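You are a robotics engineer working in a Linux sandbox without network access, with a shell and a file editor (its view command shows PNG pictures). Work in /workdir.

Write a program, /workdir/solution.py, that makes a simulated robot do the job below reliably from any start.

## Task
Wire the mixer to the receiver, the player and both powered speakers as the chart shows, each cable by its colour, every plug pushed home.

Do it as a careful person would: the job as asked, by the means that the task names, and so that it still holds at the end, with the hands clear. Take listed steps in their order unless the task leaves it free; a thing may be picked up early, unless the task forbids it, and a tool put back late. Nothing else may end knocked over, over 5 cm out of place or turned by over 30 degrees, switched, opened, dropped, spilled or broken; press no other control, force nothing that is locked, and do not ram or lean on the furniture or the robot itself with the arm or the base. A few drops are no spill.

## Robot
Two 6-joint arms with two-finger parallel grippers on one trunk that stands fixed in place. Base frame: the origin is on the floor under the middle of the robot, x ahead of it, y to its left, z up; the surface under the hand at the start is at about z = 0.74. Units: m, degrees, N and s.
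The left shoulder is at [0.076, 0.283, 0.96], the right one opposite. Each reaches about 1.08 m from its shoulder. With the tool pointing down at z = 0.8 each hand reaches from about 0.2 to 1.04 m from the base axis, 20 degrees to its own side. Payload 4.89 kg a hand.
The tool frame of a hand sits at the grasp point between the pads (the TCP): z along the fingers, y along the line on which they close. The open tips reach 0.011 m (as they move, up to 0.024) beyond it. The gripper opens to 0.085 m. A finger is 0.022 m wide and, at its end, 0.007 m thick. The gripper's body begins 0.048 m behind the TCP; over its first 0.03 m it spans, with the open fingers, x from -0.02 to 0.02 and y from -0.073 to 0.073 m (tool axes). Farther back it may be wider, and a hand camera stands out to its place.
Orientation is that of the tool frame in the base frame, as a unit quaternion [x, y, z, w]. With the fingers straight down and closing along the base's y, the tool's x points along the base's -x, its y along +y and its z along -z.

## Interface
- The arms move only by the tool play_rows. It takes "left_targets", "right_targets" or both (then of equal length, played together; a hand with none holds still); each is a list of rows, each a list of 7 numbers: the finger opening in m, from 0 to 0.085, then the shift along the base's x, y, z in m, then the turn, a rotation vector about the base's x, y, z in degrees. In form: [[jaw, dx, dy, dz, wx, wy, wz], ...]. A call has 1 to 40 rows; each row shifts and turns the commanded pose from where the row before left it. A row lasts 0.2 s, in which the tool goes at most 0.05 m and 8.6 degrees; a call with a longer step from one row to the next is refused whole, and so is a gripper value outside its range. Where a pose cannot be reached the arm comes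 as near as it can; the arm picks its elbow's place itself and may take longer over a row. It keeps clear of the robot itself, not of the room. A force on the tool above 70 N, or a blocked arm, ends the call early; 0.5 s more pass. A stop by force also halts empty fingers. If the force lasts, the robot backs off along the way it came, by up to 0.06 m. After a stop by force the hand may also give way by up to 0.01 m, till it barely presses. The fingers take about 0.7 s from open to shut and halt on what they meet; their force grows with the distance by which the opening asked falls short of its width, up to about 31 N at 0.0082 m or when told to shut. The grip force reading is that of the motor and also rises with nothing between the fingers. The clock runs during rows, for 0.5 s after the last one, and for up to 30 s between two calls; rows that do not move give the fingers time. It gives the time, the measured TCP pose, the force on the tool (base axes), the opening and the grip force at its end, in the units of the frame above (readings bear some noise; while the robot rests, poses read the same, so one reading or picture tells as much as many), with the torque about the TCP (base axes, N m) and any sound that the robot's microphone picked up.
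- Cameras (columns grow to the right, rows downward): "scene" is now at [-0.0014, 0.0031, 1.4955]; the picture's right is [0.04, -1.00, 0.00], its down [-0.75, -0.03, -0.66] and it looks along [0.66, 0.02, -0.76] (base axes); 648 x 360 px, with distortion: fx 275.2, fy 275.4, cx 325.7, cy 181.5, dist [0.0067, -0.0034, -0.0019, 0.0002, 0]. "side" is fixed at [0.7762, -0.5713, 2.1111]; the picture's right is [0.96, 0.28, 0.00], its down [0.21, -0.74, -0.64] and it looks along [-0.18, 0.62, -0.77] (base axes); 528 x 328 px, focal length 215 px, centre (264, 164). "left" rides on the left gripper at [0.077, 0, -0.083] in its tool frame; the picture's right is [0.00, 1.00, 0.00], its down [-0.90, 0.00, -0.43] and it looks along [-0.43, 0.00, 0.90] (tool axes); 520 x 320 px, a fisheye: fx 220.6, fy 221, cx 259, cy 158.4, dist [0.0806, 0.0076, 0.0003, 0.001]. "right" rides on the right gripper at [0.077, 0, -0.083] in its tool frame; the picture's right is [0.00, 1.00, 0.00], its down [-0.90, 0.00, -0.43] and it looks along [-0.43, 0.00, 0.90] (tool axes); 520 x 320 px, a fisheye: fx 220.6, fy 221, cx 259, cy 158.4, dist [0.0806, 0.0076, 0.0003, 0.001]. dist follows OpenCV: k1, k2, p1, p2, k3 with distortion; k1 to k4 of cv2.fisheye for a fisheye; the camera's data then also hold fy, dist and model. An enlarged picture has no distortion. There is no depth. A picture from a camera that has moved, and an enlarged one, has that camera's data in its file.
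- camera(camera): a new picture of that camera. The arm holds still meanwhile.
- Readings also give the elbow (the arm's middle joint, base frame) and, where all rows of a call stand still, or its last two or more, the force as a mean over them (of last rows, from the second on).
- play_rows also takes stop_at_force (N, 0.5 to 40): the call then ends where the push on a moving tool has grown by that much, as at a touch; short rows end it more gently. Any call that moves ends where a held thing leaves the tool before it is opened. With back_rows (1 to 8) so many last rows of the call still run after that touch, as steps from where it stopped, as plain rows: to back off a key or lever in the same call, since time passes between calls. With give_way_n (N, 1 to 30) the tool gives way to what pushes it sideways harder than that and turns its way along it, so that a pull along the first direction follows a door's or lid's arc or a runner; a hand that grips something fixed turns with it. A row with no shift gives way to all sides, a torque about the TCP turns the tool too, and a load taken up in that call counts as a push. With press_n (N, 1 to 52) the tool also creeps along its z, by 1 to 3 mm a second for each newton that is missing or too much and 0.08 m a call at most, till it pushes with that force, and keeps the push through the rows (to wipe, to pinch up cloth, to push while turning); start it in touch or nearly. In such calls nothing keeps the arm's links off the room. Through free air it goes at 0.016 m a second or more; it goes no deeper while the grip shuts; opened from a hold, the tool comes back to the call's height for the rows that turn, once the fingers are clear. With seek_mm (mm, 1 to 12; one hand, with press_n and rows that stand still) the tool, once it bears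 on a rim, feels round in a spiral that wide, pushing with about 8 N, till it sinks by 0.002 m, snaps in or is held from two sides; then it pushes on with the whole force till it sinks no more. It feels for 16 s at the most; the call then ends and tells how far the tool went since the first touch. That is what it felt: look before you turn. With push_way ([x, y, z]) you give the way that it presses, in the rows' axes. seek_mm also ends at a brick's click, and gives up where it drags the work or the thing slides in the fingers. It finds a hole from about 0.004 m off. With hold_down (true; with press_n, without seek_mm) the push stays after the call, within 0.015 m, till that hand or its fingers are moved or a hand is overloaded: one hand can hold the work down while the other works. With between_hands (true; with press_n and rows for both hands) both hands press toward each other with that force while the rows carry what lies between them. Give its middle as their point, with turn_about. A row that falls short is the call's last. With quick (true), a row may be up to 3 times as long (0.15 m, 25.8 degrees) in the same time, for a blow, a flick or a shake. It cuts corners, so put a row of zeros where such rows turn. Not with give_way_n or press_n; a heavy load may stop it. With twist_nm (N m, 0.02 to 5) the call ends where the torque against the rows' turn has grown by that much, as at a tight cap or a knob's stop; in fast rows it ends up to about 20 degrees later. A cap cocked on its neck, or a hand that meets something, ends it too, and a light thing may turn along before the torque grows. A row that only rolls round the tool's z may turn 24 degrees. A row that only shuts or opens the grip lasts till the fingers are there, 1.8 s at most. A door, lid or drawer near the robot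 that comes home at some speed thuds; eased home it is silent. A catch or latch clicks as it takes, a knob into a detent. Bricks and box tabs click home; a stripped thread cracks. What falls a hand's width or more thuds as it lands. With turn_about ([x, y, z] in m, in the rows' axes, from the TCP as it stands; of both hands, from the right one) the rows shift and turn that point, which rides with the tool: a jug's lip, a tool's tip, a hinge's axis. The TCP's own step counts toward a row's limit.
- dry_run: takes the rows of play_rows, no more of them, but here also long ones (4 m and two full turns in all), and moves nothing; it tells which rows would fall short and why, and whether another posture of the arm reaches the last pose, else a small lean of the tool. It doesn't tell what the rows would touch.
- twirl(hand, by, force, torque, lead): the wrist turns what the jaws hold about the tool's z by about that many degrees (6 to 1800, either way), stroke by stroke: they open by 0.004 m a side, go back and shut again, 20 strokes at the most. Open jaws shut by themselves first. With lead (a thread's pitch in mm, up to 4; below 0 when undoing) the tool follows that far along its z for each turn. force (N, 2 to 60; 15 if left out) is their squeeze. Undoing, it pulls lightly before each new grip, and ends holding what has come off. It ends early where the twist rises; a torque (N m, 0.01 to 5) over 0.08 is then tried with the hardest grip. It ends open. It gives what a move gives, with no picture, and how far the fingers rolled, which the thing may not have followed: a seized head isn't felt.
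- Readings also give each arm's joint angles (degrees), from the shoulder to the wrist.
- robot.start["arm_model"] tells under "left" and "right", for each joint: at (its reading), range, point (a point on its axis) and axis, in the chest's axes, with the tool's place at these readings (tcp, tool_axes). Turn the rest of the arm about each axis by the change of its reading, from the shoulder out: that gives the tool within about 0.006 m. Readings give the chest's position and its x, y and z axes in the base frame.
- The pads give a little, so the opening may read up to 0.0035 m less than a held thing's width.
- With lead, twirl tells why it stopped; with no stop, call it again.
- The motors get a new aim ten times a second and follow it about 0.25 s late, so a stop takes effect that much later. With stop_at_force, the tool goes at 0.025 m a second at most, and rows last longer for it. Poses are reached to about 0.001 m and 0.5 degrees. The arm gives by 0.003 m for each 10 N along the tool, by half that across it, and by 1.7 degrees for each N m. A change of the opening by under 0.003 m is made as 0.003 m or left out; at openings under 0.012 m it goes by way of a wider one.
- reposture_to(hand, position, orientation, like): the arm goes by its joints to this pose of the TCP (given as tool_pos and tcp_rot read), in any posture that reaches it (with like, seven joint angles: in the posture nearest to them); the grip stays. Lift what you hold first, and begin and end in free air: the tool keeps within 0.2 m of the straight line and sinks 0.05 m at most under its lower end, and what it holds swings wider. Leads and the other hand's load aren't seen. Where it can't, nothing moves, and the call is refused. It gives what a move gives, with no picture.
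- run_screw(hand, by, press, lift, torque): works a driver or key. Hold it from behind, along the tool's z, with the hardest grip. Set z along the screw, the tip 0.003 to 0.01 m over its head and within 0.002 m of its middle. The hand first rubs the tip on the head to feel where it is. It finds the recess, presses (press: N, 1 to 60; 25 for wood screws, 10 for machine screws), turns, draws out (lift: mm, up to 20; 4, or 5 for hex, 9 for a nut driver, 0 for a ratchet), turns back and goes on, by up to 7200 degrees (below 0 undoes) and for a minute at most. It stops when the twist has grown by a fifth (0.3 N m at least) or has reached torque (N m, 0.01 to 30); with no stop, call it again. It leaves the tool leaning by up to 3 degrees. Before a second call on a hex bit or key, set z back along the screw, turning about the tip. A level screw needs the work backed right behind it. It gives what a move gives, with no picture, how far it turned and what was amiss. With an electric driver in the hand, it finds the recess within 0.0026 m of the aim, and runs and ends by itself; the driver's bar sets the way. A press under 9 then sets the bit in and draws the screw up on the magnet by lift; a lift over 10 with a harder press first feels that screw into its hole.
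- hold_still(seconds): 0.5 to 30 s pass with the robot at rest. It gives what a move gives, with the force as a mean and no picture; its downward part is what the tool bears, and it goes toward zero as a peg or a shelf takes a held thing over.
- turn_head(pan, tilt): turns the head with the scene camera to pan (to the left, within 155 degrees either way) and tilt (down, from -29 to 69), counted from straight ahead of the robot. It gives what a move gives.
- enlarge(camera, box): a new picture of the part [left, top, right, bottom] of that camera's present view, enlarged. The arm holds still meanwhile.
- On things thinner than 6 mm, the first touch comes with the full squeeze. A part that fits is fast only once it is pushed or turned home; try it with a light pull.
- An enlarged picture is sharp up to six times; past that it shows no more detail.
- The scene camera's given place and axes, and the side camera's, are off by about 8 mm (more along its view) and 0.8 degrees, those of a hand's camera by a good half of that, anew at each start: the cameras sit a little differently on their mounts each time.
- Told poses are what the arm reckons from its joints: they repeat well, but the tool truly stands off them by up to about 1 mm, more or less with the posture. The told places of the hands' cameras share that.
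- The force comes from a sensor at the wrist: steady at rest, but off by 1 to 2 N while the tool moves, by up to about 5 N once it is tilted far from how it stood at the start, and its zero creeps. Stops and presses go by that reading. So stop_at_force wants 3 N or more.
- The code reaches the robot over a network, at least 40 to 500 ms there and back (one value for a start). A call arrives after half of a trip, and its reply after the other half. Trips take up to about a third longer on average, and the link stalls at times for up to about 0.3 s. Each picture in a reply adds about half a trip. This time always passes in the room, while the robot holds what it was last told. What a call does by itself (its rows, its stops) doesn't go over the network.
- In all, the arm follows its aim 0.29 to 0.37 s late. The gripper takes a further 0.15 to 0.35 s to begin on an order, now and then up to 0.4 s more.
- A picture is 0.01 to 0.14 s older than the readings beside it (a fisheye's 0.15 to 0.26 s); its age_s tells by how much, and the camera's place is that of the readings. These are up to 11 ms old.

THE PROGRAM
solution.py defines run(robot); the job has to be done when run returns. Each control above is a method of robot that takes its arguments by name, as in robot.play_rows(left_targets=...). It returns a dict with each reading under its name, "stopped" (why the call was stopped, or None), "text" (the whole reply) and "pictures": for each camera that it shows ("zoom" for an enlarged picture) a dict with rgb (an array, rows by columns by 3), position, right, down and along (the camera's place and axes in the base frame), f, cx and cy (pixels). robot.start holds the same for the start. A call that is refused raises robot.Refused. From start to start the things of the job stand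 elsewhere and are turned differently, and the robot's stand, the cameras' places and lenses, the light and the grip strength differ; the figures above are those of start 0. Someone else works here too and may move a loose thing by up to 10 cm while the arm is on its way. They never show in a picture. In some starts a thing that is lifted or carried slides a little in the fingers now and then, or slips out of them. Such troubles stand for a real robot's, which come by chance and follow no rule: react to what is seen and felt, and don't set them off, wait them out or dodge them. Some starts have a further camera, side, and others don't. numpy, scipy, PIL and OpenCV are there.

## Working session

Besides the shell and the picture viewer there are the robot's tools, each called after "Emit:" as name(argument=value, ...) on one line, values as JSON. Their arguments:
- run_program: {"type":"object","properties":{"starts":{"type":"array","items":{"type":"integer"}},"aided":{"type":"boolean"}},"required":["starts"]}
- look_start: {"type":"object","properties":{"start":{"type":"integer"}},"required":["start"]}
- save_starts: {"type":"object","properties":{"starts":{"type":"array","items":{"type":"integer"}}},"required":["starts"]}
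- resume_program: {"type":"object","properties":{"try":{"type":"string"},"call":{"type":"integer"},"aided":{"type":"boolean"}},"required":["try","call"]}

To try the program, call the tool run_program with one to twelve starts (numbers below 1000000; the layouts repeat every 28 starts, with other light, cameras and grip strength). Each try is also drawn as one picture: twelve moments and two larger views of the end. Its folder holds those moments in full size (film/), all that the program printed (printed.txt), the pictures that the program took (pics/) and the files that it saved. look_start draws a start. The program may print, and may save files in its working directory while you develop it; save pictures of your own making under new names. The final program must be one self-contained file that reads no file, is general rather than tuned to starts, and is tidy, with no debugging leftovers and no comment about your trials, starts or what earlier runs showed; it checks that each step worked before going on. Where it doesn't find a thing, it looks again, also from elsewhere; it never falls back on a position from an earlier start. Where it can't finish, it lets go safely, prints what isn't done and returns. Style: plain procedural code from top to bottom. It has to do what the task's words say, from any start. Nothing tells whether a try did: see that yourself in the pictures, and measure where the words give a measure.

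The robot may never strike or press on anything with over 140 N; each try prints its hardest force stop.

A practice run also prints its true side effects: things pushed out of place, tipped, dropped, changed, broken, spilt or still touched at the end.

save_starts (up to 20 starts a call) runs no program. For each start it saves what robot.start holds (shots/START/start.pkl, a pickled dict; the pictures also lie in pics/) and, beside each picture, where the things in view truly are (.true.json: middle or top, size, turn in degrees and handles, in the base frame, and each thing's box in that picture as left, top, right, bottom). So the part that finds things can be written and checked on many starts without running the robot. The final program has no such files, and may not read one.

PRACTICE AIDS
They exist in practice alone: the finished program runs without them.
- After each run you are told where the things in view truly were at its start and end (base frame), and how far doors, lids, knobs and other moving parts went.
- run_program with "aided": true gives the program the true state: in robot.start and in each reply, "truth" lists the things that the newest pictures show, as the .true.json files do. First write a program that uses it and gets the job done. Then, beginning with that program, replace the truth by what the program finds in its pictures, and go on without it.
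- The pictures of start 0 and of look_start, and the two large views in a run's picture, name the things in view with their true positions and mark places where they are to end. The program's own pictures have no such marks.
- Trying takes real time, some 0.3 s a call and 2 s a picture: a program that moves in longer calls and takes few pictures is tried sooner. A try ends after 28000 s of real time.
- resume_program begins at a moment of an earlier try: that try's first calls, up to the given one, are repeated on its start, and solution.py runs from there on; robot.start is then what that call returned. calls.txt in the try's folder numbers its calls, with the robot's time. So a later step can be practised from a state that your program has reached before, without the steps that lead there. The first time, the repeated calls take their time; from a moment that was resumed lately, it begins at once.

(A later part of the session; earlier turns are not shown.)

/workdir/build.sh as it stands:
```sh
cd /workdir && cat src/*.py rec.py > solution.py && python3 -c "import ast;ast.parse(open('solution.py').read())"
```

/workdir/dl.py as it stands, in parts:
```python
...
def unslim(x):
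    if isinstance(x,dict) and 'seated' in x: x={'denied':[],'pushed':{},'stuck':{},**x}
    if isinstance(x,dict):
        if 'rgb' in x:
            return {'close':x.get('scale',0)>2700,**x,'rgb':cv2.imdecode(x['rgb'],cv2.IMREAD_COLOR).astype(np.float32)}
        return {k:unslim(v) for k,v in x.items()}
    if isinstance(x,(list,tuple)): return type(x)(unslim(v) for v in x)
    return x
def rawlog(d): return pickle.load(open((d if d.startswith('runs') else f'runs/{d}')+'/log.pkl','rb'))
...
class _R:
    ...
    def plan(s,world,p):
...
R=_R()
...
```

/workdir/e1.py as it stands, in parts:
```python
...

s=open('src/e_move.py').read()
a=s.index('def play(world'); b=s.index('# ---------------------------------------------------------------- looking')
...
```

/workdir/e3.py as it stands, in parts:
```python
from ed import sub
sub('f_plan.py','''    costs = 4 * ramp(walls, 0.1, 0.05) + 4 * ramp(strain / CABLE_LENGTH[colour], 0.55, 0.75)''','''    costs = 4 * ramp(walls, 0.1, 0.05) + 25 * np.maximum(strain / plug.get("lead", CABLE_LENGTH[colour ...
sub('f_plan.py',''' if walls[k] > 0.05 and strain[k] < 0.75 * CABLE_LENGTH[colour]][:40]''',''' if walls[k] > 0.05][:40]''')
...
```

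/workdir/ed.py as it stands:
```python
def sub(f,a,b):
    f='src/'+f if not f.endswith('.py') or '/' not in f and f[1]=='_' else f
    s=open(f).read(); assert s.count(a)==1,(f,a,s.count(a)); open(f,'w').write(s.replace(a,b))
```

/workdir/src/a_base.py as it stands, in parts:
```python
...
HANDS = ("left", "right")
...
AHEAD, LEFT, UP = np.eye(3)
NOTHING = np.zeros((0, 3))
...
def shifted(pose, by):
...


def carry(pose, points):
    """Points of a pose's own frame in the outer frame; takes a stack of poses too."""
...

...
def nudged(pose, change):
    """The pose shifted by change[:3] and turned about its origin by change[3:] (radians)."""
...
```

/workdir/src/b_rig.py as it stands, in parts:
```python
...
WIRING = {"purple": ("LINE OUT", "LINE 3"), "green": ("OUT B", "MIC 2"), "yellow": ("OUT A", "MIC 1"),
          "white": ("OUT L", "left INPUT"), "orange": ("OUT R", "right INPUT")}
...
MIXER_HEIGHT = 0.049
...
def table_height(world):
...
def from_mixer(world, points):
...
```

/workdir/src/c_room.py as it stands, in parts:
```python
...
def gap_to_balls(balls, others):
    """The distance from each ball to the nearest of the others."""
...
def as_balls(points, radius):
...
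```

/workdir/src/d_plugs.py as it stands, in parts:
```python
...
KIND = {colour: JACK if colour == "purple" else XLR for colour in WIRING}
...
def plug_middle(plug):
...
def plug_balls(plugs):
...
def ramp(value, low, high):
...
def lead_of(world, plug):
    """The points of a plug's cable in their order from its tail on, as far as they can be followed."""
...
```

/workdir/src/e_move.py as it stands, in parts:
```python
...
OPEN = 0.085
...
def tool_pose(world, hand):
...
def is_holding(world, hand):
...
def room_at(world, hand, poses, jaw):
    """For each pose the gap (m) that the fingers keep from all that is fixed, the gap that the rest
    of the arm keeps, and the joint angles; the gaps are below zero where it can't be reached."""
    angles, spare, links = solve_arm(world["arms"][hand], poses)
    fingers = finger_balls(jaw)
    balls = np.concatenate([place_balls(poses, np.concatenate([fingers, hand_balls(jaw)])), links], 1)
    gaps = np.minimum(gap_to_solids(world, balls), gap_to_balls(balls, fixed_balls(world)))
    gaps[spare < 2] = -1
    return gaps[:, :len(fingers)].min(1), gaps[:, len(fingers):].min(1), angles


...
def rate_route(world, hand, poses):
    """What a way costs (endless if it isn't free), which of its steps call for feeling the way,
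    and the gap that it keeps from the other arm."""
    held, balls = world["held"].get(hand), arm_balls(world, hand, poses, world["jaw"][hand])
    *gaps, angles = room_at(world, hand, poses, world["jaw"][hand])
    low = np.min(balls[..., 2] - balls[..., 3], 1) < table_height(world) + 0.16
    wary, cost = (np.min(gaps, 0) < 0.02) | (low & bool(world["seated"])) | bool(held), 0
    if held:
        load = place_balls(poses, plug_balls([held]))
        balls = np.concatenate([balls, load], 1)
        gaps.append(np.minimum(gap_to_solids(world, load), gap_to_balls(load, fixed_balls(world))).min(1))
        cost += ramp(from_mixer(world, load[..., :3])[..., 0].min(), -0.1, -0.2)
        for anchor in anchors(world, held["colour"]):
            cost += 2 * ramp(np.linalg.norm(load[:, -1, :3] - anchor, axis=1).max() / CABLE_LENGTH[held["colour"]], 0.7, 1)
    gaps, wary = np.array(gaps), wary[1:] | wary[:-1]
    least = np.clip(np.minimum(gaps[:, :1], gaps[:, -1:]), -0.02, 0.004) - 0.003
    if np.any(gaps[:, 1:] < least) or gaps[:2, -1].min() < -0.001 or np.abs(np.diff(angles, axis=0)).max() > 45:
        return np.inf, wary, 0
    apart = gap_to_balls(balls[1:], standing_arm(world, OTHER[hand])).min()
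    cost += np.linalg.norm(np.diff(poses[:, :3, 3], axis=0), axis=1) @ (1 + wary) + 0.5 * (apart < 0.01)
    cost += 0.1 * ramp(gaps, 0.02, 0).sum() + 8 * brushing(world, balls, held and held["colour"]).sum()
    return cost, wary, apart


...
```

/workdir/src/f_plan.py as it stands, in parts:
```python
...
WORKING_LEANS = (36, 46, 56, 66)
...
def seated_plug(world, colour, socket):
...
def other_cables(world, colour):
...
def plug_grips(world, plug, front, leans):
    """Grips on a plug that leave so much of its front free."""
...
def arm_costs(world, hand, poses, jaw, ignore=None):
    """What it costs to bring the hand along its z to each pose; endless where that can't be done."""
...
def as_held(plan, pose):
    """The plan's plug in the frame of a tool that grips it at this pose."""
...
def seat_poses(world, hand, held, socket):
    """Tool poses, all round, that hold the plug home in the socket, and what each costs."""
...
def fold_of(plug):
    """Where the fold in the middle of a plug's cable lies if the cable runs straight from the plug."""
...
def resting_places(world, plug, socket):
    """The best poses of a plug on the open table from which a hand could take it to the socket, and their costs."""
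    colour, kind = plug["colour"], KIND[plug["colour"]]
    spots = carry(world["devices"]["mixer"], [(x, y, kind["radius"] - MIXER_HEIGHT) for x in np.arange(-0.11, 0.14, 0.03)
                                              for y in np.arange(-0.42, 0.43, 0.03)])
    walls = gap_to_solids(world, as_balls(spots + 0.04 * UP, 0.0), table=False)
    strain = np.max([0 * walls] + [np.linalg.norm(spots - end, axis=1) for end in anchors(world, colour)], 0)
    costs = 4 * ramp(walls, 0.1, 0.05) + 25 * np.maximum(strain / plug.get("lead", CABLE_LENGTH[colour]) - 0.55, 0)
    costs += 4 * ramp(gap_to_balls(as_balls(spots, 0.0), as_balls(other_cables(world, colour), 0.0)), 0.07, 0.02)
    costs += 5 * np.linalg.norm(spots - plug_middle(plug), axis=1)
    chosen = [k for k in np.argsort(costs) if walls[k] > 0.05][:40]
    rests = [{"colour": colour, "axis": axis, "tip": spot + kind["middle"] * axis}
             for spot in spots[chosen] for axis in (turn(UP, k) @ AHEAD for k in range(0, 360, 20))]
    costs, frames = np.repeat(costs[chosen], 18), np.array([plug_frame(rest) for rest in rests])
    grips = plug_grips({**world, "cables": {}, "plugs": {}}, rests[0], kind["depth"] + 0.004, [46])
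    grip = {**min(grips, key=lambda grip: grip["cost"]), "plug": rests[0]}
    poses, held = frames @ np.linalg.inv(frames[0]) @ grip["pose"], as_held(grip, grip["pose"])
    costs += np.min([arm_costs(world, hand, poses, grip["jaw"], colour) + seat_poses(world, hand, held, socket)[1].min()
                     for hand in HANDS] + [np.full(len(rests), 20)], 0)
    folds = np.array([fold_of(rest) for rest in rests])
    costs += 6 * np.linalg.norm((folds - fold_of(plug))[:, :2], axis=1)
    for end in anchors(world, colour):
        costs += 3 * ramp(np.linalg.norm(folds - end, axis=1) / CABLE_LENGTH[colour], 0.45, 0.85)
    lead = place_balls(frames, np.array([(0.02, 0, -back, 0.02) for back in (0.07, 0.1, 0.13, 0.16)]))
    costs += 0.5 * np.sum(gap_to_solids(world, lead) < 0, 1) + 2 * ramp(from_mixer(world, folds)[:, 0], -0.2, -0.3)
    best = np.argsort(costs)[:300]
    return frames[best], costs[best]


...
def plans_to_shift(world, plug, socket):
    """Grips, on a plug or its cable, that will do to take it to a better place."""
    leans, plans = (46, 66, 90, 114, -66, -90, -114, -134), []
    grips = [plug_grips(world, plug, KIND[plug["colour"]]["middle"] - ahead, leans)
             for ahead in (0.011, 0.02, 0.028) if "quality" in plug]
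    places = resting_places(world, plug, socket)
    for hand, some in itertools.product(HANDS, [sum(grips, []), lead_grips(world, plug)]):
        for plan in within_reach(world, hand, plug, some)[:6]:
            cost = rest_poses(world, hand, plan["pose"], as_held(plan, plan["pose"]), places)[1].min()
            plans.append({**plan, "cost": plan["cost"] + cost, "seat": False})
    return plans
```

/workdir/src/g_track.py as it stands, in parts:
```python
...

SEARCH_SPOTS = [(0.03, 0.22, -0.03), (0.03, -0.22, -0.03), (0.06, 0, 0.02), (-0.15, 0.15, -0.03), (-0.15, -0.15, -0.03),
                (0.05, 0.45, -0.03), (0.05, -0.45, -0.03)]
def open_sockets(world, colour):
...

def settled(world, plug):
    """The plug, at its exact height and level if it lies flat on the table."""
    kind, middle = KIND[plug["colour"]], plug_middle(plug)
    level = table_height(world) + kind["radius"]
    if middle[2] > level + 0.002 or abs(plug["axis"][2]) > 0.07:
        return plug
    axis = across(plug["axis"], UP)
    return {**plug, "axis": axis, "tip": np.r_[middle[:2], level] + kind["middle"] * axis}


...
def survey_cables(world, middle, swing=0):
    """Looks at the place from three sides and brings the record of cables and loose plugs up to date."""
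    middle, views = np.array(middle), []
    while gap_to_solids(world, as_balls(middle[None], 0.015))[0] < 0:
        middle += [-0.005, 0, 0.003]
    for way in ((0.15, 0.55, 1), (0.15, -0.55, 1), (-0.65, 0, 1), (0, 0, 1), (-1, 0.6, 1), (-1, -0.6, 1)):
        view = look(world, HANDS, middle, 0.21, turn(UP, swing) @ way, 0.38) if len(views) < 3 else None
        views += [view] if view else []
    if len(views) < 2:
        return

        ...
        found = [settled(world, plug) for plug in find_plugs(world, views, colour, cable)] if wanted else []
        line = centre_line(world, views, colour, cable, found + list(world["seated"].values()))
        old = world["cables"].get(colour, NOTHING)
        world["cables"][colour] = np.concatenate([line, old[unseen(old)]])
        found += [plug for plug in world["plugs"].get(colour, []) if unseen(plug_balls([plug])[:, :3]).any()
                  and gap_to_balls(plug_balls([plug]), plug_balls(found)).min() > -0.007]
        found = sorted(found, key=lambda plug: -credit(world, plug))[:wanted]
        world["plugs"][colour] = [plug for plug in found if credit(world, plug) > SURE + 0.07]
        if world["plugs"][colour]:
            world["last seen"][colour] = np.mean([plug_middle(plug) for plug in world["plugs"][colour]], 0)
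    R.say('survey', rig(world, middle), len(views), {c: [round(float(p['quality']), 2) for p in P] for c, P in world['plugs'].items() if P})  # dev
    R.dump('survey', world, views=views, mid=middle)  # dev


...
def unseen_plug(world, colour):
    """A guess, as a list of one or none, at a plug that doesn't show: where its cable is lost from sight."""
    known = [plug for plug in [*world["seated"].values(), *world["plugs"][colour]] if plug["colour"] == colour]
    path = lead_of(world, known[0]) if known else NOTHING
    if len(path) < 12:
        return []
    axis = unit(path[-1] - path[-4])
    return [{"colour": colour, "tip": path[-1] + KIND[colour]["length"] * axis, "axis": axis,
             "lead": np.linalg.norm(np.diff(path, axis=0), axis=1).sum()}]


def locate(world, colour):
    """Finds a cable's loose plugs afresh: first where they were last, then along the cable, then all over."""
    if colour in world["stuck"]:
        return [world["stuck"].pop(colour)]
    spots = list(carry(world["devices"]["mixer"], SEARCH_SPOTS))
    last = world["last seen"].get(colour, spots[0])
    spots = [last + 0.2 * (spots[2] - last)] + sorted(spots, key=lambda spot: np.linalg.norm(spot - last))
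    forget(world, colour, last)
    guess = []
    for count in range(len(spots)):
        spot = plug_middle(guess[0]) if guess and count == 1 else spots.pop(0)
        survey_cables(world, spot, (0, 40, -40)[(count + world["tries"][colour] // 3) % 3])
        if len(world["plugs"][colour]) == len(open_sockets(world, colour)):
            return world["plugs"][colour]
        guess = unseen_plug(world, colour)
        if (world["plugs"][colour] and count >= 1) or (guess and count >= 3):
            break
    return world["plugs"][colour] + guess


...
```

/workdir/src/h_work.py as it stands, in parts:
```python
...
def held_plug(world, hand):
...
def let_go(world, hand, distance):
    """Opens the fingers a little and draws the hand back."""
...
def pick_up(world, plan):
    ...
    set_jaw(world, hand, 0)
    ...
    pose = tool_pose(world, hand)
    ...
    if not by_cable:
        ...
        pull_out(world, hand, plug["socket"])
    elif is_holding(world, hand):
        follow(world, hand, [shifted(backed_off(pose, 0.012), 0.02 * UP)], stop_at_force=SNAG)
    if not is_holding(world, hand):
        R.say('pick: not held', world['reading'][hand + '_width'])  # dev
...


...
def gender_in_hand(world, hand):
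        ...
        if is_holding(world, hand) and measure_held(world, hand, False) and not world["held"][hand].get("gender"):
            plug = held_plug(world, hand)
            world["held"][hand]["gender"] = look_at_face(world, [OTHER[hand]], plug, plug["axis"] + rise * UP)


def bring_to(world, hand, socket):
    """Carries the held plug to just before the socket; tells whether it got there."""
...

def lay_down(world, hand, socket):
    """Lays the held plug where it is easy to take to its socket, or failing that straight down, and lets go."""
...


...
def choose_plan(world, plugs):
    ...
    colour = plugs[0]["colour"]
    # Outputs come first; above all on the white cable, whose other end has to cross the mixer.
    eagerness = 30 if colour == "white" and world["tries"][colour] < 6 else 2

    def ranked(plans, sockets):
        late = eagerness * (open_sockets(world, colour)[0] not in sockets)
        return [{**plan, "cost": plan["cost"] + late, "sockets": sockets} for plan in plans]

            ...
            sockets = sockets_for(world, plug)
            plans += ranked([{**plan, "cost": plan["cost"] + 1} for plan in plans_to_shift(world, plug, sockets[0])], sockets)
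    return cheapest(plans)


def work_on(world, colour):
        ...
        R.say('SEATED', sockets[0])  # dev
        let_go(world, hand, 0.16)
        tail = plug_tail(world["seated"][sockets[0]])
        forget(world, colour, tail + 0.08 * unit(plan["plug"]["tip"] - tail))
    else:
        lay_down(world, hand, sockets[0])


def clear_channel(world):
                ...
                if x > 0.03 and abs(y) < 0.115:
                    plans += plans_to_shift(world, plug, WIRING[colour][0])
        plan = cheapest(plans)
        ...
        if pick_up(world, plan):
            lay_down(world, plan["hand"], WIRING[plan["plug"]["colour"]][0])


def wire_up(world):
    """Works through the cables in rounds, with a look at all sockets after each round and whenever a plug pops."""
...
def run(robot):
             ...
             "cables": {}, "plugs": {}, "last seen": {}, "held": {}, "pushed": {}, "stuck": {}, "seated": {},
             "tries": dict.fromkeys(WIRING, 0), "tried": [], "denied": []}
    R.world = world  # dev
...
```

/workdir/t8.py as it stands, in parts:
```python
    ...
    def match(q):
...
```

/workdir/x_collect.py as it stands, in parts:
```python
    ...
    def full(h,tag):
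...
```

View /workdir/v/a.png

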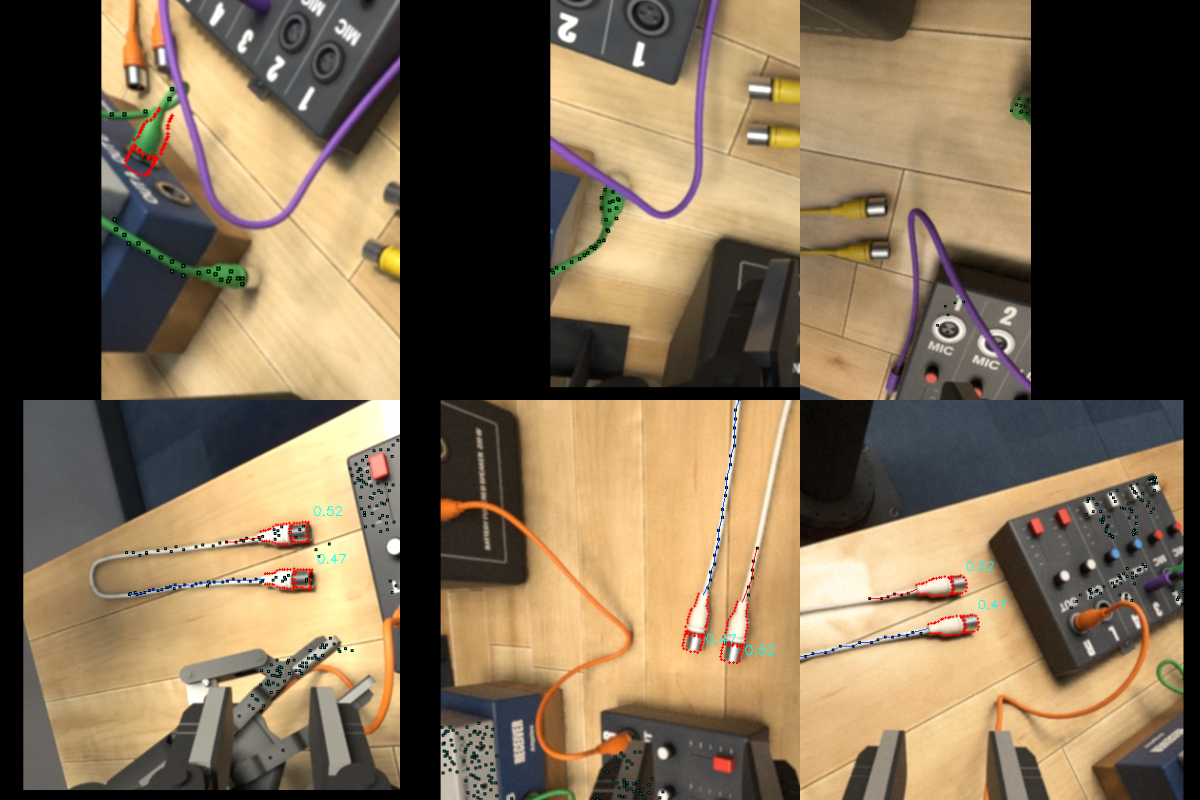

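```bash
cd /workdir && cat > e4.py <<'E'
from ed import sub
sub('g_track.py','''        if world["plugs"][colour]:
            world["last seen"]''','''        if colour == "white":
            # Much else is white too, so above the table only what hangs on a plug counts.
            cable = world["cables"][colour]
            leads = [lead_of(world, plug)[1:] for plug in known_plugs(world, colour)]
            world["cables"][colour] = np.unique(np.concatenate([cable[cable[:, 2] < table + 0.012], *leads]), axis=0)
        if world["plugs"][colour]:
            world["last seen"]''')
sub('g_track.py','''    middle, views = np.array(middle), []''','''    middle, table, views = np.array(middle), table_height(world), []''')
sub('g_track.py','''    known = [plug for plug in [*world["seated"].values(), *world["plugs"][colour]] if plug["colour"] == colour]
''','''    known = known_plugs(world, colour)
''')
sub('g_track.py','''def settled(world, plug):''','''def known_plugs(world, colour):
    return [plug for plug in world["seated"].values() if plug["colour"] == colour] + world["plugs"][colour]


def settled(world, plug):''')
sub('g_track.py','''    guess = []
    for count in range(len(spots)):
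        spot = plug_middle(guess[0]) if guess and count == 1 else spots.pop(0)
        survey_cables(world, spot, (0, 40, -40)[(count + world["tries"][colour] // 3) % 3])
        if len(world["plugs"][colour]) == len(open_sockets(world, colour)):
            return world["plugs"][colour]
        guess = unseen_plug(world, colour)
        if (world["plugs"][colour] and count >= 1) or (guess and count >= 3):
            break
    return world["plugs"][colour] + guess''','''    for count in range(len(spots) + 1):
        survey_cables(world, spots.pop(0), (0, 40, -40)[(count + world["tries"][colour] // 3) % 3])
        plugs, cable = world["plugs"][colour], world["cables"].get(colour, NOTHING)
        if len(plugs) == len(open_sockets(world, colour)):
            return plugs
        guess = unseen_plug(world, colour)
        if (plugs and count >= 1) or (guess and count >= 2) or not spots:
            break
        if count == 0 and len(cable) > 8:
            spots.insert(0, (cable.mean(0) + plug_middle(guess[0])) / 2 if guess else cable.mean(0))
    return plugs + guess''')
sub('f_plan.py','''    costs += 4 * ramp(gap_to_balls(as_balls(spots, 0.0), as_balls(other_cables(world, colour), 0.0)), 0.07, 0.02)
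    costs += 5 * np.linalg.norm(spots - plug_middle(plug), axis=1)
''','''    things = np.r_[as_balls(other_cables(world, colour), 0.0), plug_balls(itertools.chain(*world["plugs"].values()))]
    costs += 4 * ramp(gap_to_balls(as_balls(spots, 0.0), things), 0.06, 0.01)
    costs += 5 * np.linalg.norm(spots - plug_middle(plug), axis=1)
    costs += 6 * (from_mixer(world, spots)[:, 1] * from_mixer(world, fold_of(plug) / 2 + plug["tip"] / 2)[1] < 0)
''')
sub('f_plan.py','''    costs += np.min([arm_costs(world, hand, poses, grip["jaw"], colour) + seat_poses(world, hand, held, socket)[1].min()
                     for hand in HANDS] + [np.full(len(rests), 20)], 0)
''','''    ease = np.min([arm_costs(world, hand, poses, grip["jaw"], colour) + seat_poses(world, hand, held, socket)[1].min()
                   for hand in HANDS] + [np.full(len(rests), 20.0)], 0)
    costs += ndimage.convolve1d(ease.reshape(-1, 18), [0.05, 0.15, 0.6, 0.15, 0.05], mode="wrap").ravel()
''')
E
python3 e4.py; sh build.sh
OMP_NUM_THREADS=1 python3 t23.py 010/0:57:purple 010/0:147:green 010/1:212:yellow  010/3:247:orange 011/2:35:yellow
cat > t25.py <<'E'
exec(open('dl.py').read()); R.quiet=True
for run_ in sorted(glob.glob('runs/009*')):
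    w=unslim([kw['world'] for n,kw,_ in rawlog(run_) if n=='dump'][0]); w['cables']={}; w['plugs']={}; out=[]
    for c in WIRING:
        for s in WIRING[c]:
            p={'colour':c,'tip':carry(w['devices']['mixer'],[0,0.3,KIND[c]['radius']-MIXER_HEIGHT]),'axis':AHEAD}; o=''
            for h in HANDS:
                for lean in WORKING_LEANS:
                    g={**min(plug_grips(w,p,KIND[c]['depth']+0.004,[lean]),key=lambda g:g['cost']),'plug':p}
                    x=seat_poses(w,h,as_held(g,g['pose']),s)[1].min(); o+='-' if np.isinf(x) else str(min(9,int(x)))
                o+='/'
            out.append(o[:-1]); w['seated'][s]=seated_plug(w,c,s)
    print(run_[14:].ljust(2),w['devices']['mixer'][:2,3].round(2),' '.join(out))
print([s for c in WIRING for s in WIRING[c]])
E
OMP_NUM_THREADS=1 python3 t25.py
```

```text
010/0:57:purple 57 [(np.float64(0.57), 39)] direct inf cpu 1.6 ASIDE purple LINE3 L 16.9 90 [ 0.025  0.193 -0.042] [-0.3  1.   0. ] [-0.  0. -1.] 0.027
     grip [ 0.036  0.159 -0.044] -> [-0.028  0.284 -0.04 ] [-0.2  1.   0. ] 11.8
010/0:147:green 143 [(np.float64(0.6), 43), (np.float64(0.54), 43)] direct inf cpu 2.2 ASIDE green OUTB+MIC2 L 6.9 114 [ 0.15   0.144 -0.04 ] [-0.5 -0.9  0. ] [ 0.2   0.35 -0.91] 0.032
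     grip [ 0.163  0.167 -0.041] -> [-0.102  0.222 -0.037] [-0.8 -0.6 -0. ] 3.6
010/1:212:yellow 212 [(np.float64(0.39), 18)] direct inf cpu 1.7 ASIDE yellow MIC1 L 6.7 -134 [ 0.173  0.329 -0.029] [0.  0.9 0.4] [ 0.5  -0.46 -0.74] 0.025
     grip [ 0.173  0.324 -0.031] -> [ 0.104  0.298 -0.036] [ 0.2  1.  -0. ] 3.3
010/3:247:orange 247 [(np.float64(0.55), 52)] direct inf cpu 2.1 ASIDE orange rightINPUT R 8.4 114 [ 0.095 -0.194 -0.042] [-0.8 -0.5 -0.1] [ 0.41  0.26 -0.87] 0.032
     grip [ 0.116 -0.18  -0.04 ] -> [-0.093 -0.354 -0.037] [-0.5 -0.9  0. ] 4.9
011/2:35:yellow 35 [(np.float64(0.56), 44), (np.float64(0.53), 38)] direct 13.5 cpu 4.2 DRAG yellow OUTA+MIC1 L 7.5 60 [ 0.059  0.162 -0.04 ] [ 0.6 -0.8  0. ] [ 0.02 -0.45 -0.89] 0.024
     grip [ 0.022  0.217 -0.036] -> [ 0.024  0.246 -0.037] [ 0.5 -0.9 -0. ] 2.4
0  [0.58 0.03] 0000/0000 0001/0002 2000/1000 0000/0001 -000/-000 0001/0001 0001/0001 00-5/11-- 0001/0000 0012/011-
1  [0.63 0.03] 0000/0000 0001/0001 3000/1000 0000/0001 -000/-000 0000/0002 0001/0001 0029/-33- 0001/0000 1112/011-
12 [ 0.73 -0.07] 0000/0001 0001/0001 2000/2001 0001/0002 -000/-001 0000/0001 0002/0000 0014/-3-- 0001/0001 ----/0012
14 [0.73 0.13] 0000/0000 0001/000- -001/1000 0001/000- -001/-000 0001/0002 0001/0001 0013/---- 0001/0001 1012/002-
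2  [ 0.53 -0.07] 0000/0001 0001/0001 1000/1000 0001/0001 -000/-000 0001/0001 0001/0001 012-/001- 0001/0001 211-/0013
3  [0.58 0.03] 0000/0000 0001/0002 3000/1000 0000/0001 -000/-000 0001/0001 0001/0001 0024/11-- 0001/0000 0012/011-
4  [0.68 0.13] 0000/0000 0001/000- -001/1000 0001/0002 -012/-000 0001/0002 0001/0001 0013/---- 0001/0001 0012/002-
5  [0.58 0.08] 0000/0000 0001/0002 5000/1000 0001/0001 -001/-000 0001/0002 0001/0001 0013/--6- 0001/0001 0012/012-
6  [ 0.73 -0.02] 0000/0000 0001/0001 4000/2001 0001/0002 -000/-000 0000/0001 0002/0000 002-/---- 0001/0000 ----/0013
7  [0.63 0.08] 0000/0000 0001/0003 7000/1000 0001/0002 -001/-000 0001/0002 0001/0001 0013/---- 0001/0001 0012/002-
8  [ 0.53 -0.07] 0000/0011 0001/0001 1000/2001 0001/0001 -000/-000 0001/0001 0001/0001 0129/001- 0001/0001 211-/0013
9  [ 0.58 -0.02] 0000/0001 0001/0001 2000/1000 0001/0001 -000/-000 0000/0001 0001/0000 012-/001- 0001/0000 111-/0014
['LINE OUT', 'LINE 3', 'OUT B', 'MIC 2', 'OUT A', 'MIC 1', 'OUT L', 'left INPUT', 'OUT R', 'right INPUT']
```

```bash
cd /workdir && cat > e5.py <<'E'
from ed import sub
sub('f_plan.py','''    costs += 6 * (from_mixer(world, spots)[:, 1] * from_mixer(world, fold_of(plug) / 2 + plug["tip"] / 2)[1] < 0)
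    chosen = [k for k in np.argsort(costs) if walls[k] > 0.05][:40]
''','''    sides = np.sign(from_mixer(world, spots)[:, 1])
    costs += 6 * (sides != (-1 if socket in ("OUT L", "OUT R", "right INPUT") else 1))
    chosen = np.ravel([[k for k in np.argsort(costs) if walls[k] > 0.05 and sides[k] == side][:30] for side in (1, -1)])
''')
sub('f_plan.py','''            plans.append({**plan, "cost": plan["cost"] + cost, "seat": False})''','''            cost += 1 + 2.5 * world["shifts"].count((plug["colour"], plan["width"]))
            plans.append({**plan, "cost": plan["cost"] + cost, "seat": False})''')
sub('h_work.py','''ranked([{**plan, "cost": plan["cost"] + 1} for plan in plans_to_shift(world, plug, sockets[0])], sockets)''','''ranked(plans_to_shift(world, plug, next_socket(world, colour)), sockets)''')
sub('h_work.py','''    # Outputs come first; above all on the white cable, whose other end has to cross the mixer.
''','''    # The order matters most on the white cable, whose second end has to cross the mixer.
''')
sub('h_work.py','''(open_sockets(world, colour)[0] not in sockets)''','''(next_socket(world, colour) not in sockets)''')
sub('g_track.py','''def known_plugs(''','''def next_socket(world, colour):
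    return max(open_sockets(world, colour), key=FIRST_SOCKETS.count)


def known_plugs(''')
sub('g_track.py','''SEARCH_SPOTS = ''','''FIRST_SOCKETS = ("LINE 3", "OUT B", "OUT A", "OUT L", "OUT R")
SEARCH_SPOTS = ''')
sub('h_work.py','''def lay_down(world, hand, socket):''','''def lay_down(world, hand):''')
sub('h_work.py','''    if is_holding(world, hand):
        places = resting_places(world, held_plug(world, hand), socket)
''','''    plug = held_plug(world, hand)
    world["shifts"].append((plug["colour"], plug["width"]))
    if is_holding(world, hand):
        places = resting_places(world, plug, next_socket(world, plug["colour"]))
''')
sub('h_work.py','''lay_down(world, hand, sockets[0])''','''lay_down(world, hand)''')
sub('h_work.py','''lay_down(world, plan["hand"], WIRING[plan["plug"]["colour"]][0])''','''lay_down(world, plan["hand"])''')
sub('h_work.py','''plans_to_shift(world, plug, WIRING[colour][0])''','''plans_to_shift(world, plug, next_socket(world, colour))''')
sub('h_work.py','''        let_go(world, hand, 0.16)
''','''        let_go(world, hand, 0.16)
        world["shifts"].clear()
''')
sub('h_work.py','''"tried": [], "denied": []}''','''"tried": [], "shifts": [], "denied": []}''')
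sub('dl.py',"'denied':[],","'denied':[],'shifts':[],")
E
python3 e5.py; sh build.sh
OMP_NUM_THREADS=1 python3 t23.py 010/0:57:purple 010/3:247:orange
cat > fake.py <<'E'
# smoke test: a fake robot that obeys rows and replays stored pictures
exec(open('dl.py').read()); np.set_printoptions(precision=3,suppress=True)
from t16 import state
run_='010_start3'; L=[kw for n,kw,_ in rawlog(run_) if n=='dump']; d=unslim(L[0]); w=d['world']
w.update(heard=set(),tries=dict.fromkeys(WIRING,0),tried=[],plugs={},cables={}); w['jaw']=dict.fromkeys(HANDS,OPEN)
class Fake:
    n=0; t=0
    def play_rows(s,**kw):
        h='left' if 'left_targets' in kw else 'right'; rows=np.array(kw[h+'_targets']); assert len(rows)<=40 and np.isfinite(rows).all()
        assert np.linalg.norm(rows[:,1:4],axis=1).max()<=0.05 and np.linalg.norm(rows[:,4:],axis=1).max()<=8.6 and 0<=rows[0,0]<=0.085
        P=tool_pose(w,h)
        for r in rows: P=nudged(P,np.r_[r[1:4],np.radians(r[4:])]); s.t+=max(0.2,np.linalg.norm(r[1:4])/0.022 if 'stop_at_force' in kw else 0)
        s.t+=1
        if 'seek_mm' in kw: P=shifted(P,0.01*np.array(kw['push_way']))
        r=dict(w['reading']); r[h+'_tool_pos']=P[:3,3]; r[h+'_tcp_rot']=Rotation.from_matrix(P[:3,:3]).as_quat(); r['stopped']=None
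        r[h+'_width']=rows[0,0] or 0.0145; r['text']='heard: snap' if 'press_n' in kw and 'seek_mm' not in kw else ''; r['time_s']=s.t; return r
w['robot']=Fake(); k=[0]
def snapshot(world,hand,target,radius):
    k[0]+=radius>0.07; return {**d['views'][k[0]%3],'close':False}
_m=match_plug
def match_plug(world,view,plug,*a): return {**_m(world,view,plug,*a),'tip':plug['tip'],'axis':plug['axis'],'quality':0.5}
R.limit=700
R.say=lambda *a: a[0] in ('survey','held','check','reached','shut','pushed','rocked') or print('[%d %d]'%(w['robot'].t,time.process_time()),*a)
wire_up(w)
E
OMP_NUM_THREADS=1 timeout 500 python3 fake.py 2>&1 | cut -c1-130 | tail -40
```

```text
010/0:57:purple 57 [(np.float64(0.57), 39)] direct inf cpu 1.7 ASIDE purple LINE3 L 16.9 90 [ 0.025  0.193 -0.042] [-0.3  1.   0. ] [-0.  0. -1.] 0.027
     grip [ 0.036  0.159 -0.044] -> [-0.028  0.284 -0.04 ] [-0.2  1.   0. ] 11.8
010/3:247:orange 247 [(np.float64(0.55), 52)] direct inf cpu 2.1 ASIDE orange rightINPUT R 8.4 114 [ 0.095 -0.194 -0.042] [-0.8 -0.5 -0.1] [ 0.41  0.26 -0.87] 0.032
     grip [ 0.116 -0.18  -0.04 ] -> [-0.093 -0.354 -0.037] [-0.5 -0.9  0. ] 4.9
[174 14] SEATED LINE OUT
[216 18] no route right 0 inf 0
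[226 18] face green [ 0.12   0.115 -0.04 ] True None
[229 19] face green [ 0.157  0.095 -0.037] True None
[229 19] direct 10.6
GO green OUTB+MIC2 L 10.6 66 [ 0.12   0.115 -0.04 ] [-0.5 -0.9  0. ] [ 0.01 -0.47 -0.88] 0.025
[262 19] face green [0.03 0.2  0.05] True None
[265 19] face green [0.03 0.2  0.05] True None
[287 20] laid [-0.139  0.42  -0.037] [-1.  0.  0.] True
[338 25] face green [ 0.12   0.115 -0.04 ] True None
[342 25] face green [ 0.157  0.095 -0.037] True None
[342 25] direct 15.4
ASIDE green OUTB+MIC2 L 11.6 90 [ 0.12   0.115 -0.04 ] [-0.5 -0.9  0. ] [-0. -0. -1.] 0.032
[424 28] laid [-0.139  0.42  -0.037] [-1.  0.  0.] True
[469 33] no route right 0 inf 0
[469 33] no route left 0 inf 0
[484 33] face green [ 0.12   0.115 -0.04 ] True None
[488 33] face green [ 0.157  0.095 -0.037] True None
[488 33] direct 15.4
ASIDE green OUTB+MIC2 L 14.1 90 [ 0.12   0.115 -0.04 ] [-0.5 -0.9  0. ] [-0. -0. -1.] 0.032
[529 36] laid [-0.139  0.42  -0.037] [-1.  0.  0.] True
[574 41] no route right 0 inf 0
[574 41] no route left 0 inf 0
[589 41] face green [ 0.12   0.115 -0.04 ] True None
[593 41] face green [ 0.157  0.095 -0.037] True None
[593 41] direct 15.4
DRAG green OUTB+MIC2 L 14.7 -120 [ 0.12   0.115 -0.04 ] [-0.5 -0.9  0. ] [ 0.11  0.25 -0.96] 0.024
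[611 44] pick: not held 0.0145
[656 49] face green [ 0.12   0.115 -0.04 ] True None
[664 49] face green [ 0.157  0.095 -0.037] True None
[664 50] direct 14.6
DRAG green OUTB+MIC2 L 12.6 -120 [ 0.12   0.115 -0.04 ] [-0.5 -0.9  0. ] [ 0.12  0.34 -0.93] 0.024
[686 53] pick: not held 0.0145
[757 58] face green [ 0.12   0.115 -0.04 ] True None
[761 58] face green [ 0.157  0.095 -0.037] True None
[761 59] direct 14.6
DRAG green OUTB+MIC2 L 13.1 -120 [ 0.12   0.115 -0.04 ] [-0.5 -0.9  0. ] [ 0.31  0.15 -0.94] 0.024
[778 62] pick: not held 0.0145
[819 63] review LINE 3 0.02 9.0
[819 64] review LINE OUT 0.0 30.2
```

```bash
cd /workdir && cat > e6.py <<'E'
from ed import sub
sub('e_move.py','''    gaps[spare < 2] = -1
''','''    gaps = np.minimum(gaps, 0.01 * (spare[:, None] - 2))
''')
sub('e_move.py','-0.02, 0.004) - 0.003','-0.04, 0.004) - 0.003')
sub('f_plan.py','''    costs += 5 * np.linalg.norm(spots - plug_middle(plug), axis=1)
''','''    costs += 8 * np.linalg.norm(spots - plug_middle(plug), axis=1) + ramp(from_mixer(world, spots)[:, 0], -0.05, -0.11)
''')
E
python3 e6.py; sh build.sh
cat > tr.py <<'E'
import sys,re
for d in sys.argv[1:]:
    d='%s_start%s'%tuple(d.split('/')); out=[]; t=0
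    for l in open(f'runs/{d}/trace.txt'):
        m=re.match(r'\[(\d+) (\d+)s\] *(.*)',l.rstrip())
        if not m: continue
        c,t,b=m.groups(); b=re.sub(r'(?<!\d)0\.','.',re.sub(r' +',' ',b).replace('[ ','[').replace(' ]',']'))
        w=b.split()
        if w[0]=='survey': out.append('s'); continue
        if w[0] in('gender','reached','shut','brought','direct','SEATED'): continue
        if w[0]=='face': out.append('f:'+w[-1][0]); continue
        if w[0]=='check':
            if float(w[1])<0.38: out.append('chk'+w[1])
            continue
        if w[0]=='review':
            if float(w[-2])<0.3 or float(w[-1])>2: out.append(b)
            continue
        if w[0]=='held':
            a=float(re.search(r'\] ([\d.]+) ',b).group(1))
            if a>5 or '/' not in w[1] or min(map(float,w[1].split('/')))<0.3: out.append('h%s:%d°'%(w[1],a))
            continue
        if w[0]=='!':
            s='/'.join(re.findall('snap|pop|thud|click',' '.join(re.findall('heard:[^|]*',b))))
            for k,v in (('thing left','LEFT-TOOL'),('changed by as much','touch'),('grown','touch'),('passed its limit','FORCE'),('blocked','BLOCKED'),('out of reach','REACH')):
                if k in b: s+=' '+v+'@'+c; break
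            if not s and 'first touch' not in b: s='!'+b[2:90]
            if s: out.append(s.strip())
            continue
        if w[0] in('pushed','rocked'):
            if not out[-1].startswith('snap'): out.append(b[:b.index(']')+1])
            continue
        if w[0] in('GO','ASIDE','DRAG'): out.append('\n%s %s'%(c,b[:b.rindex('[')].strip())); continue
        if b.startswith('no route'): out.append('nr'); continue
        out.append(b[:60])
    print('==',d,t+'s',open(f'runs/{d}/printed.txt').read().split('REAL')[0].strip()[-600:],' '.join(out))
E
```

```text
(no output)
```

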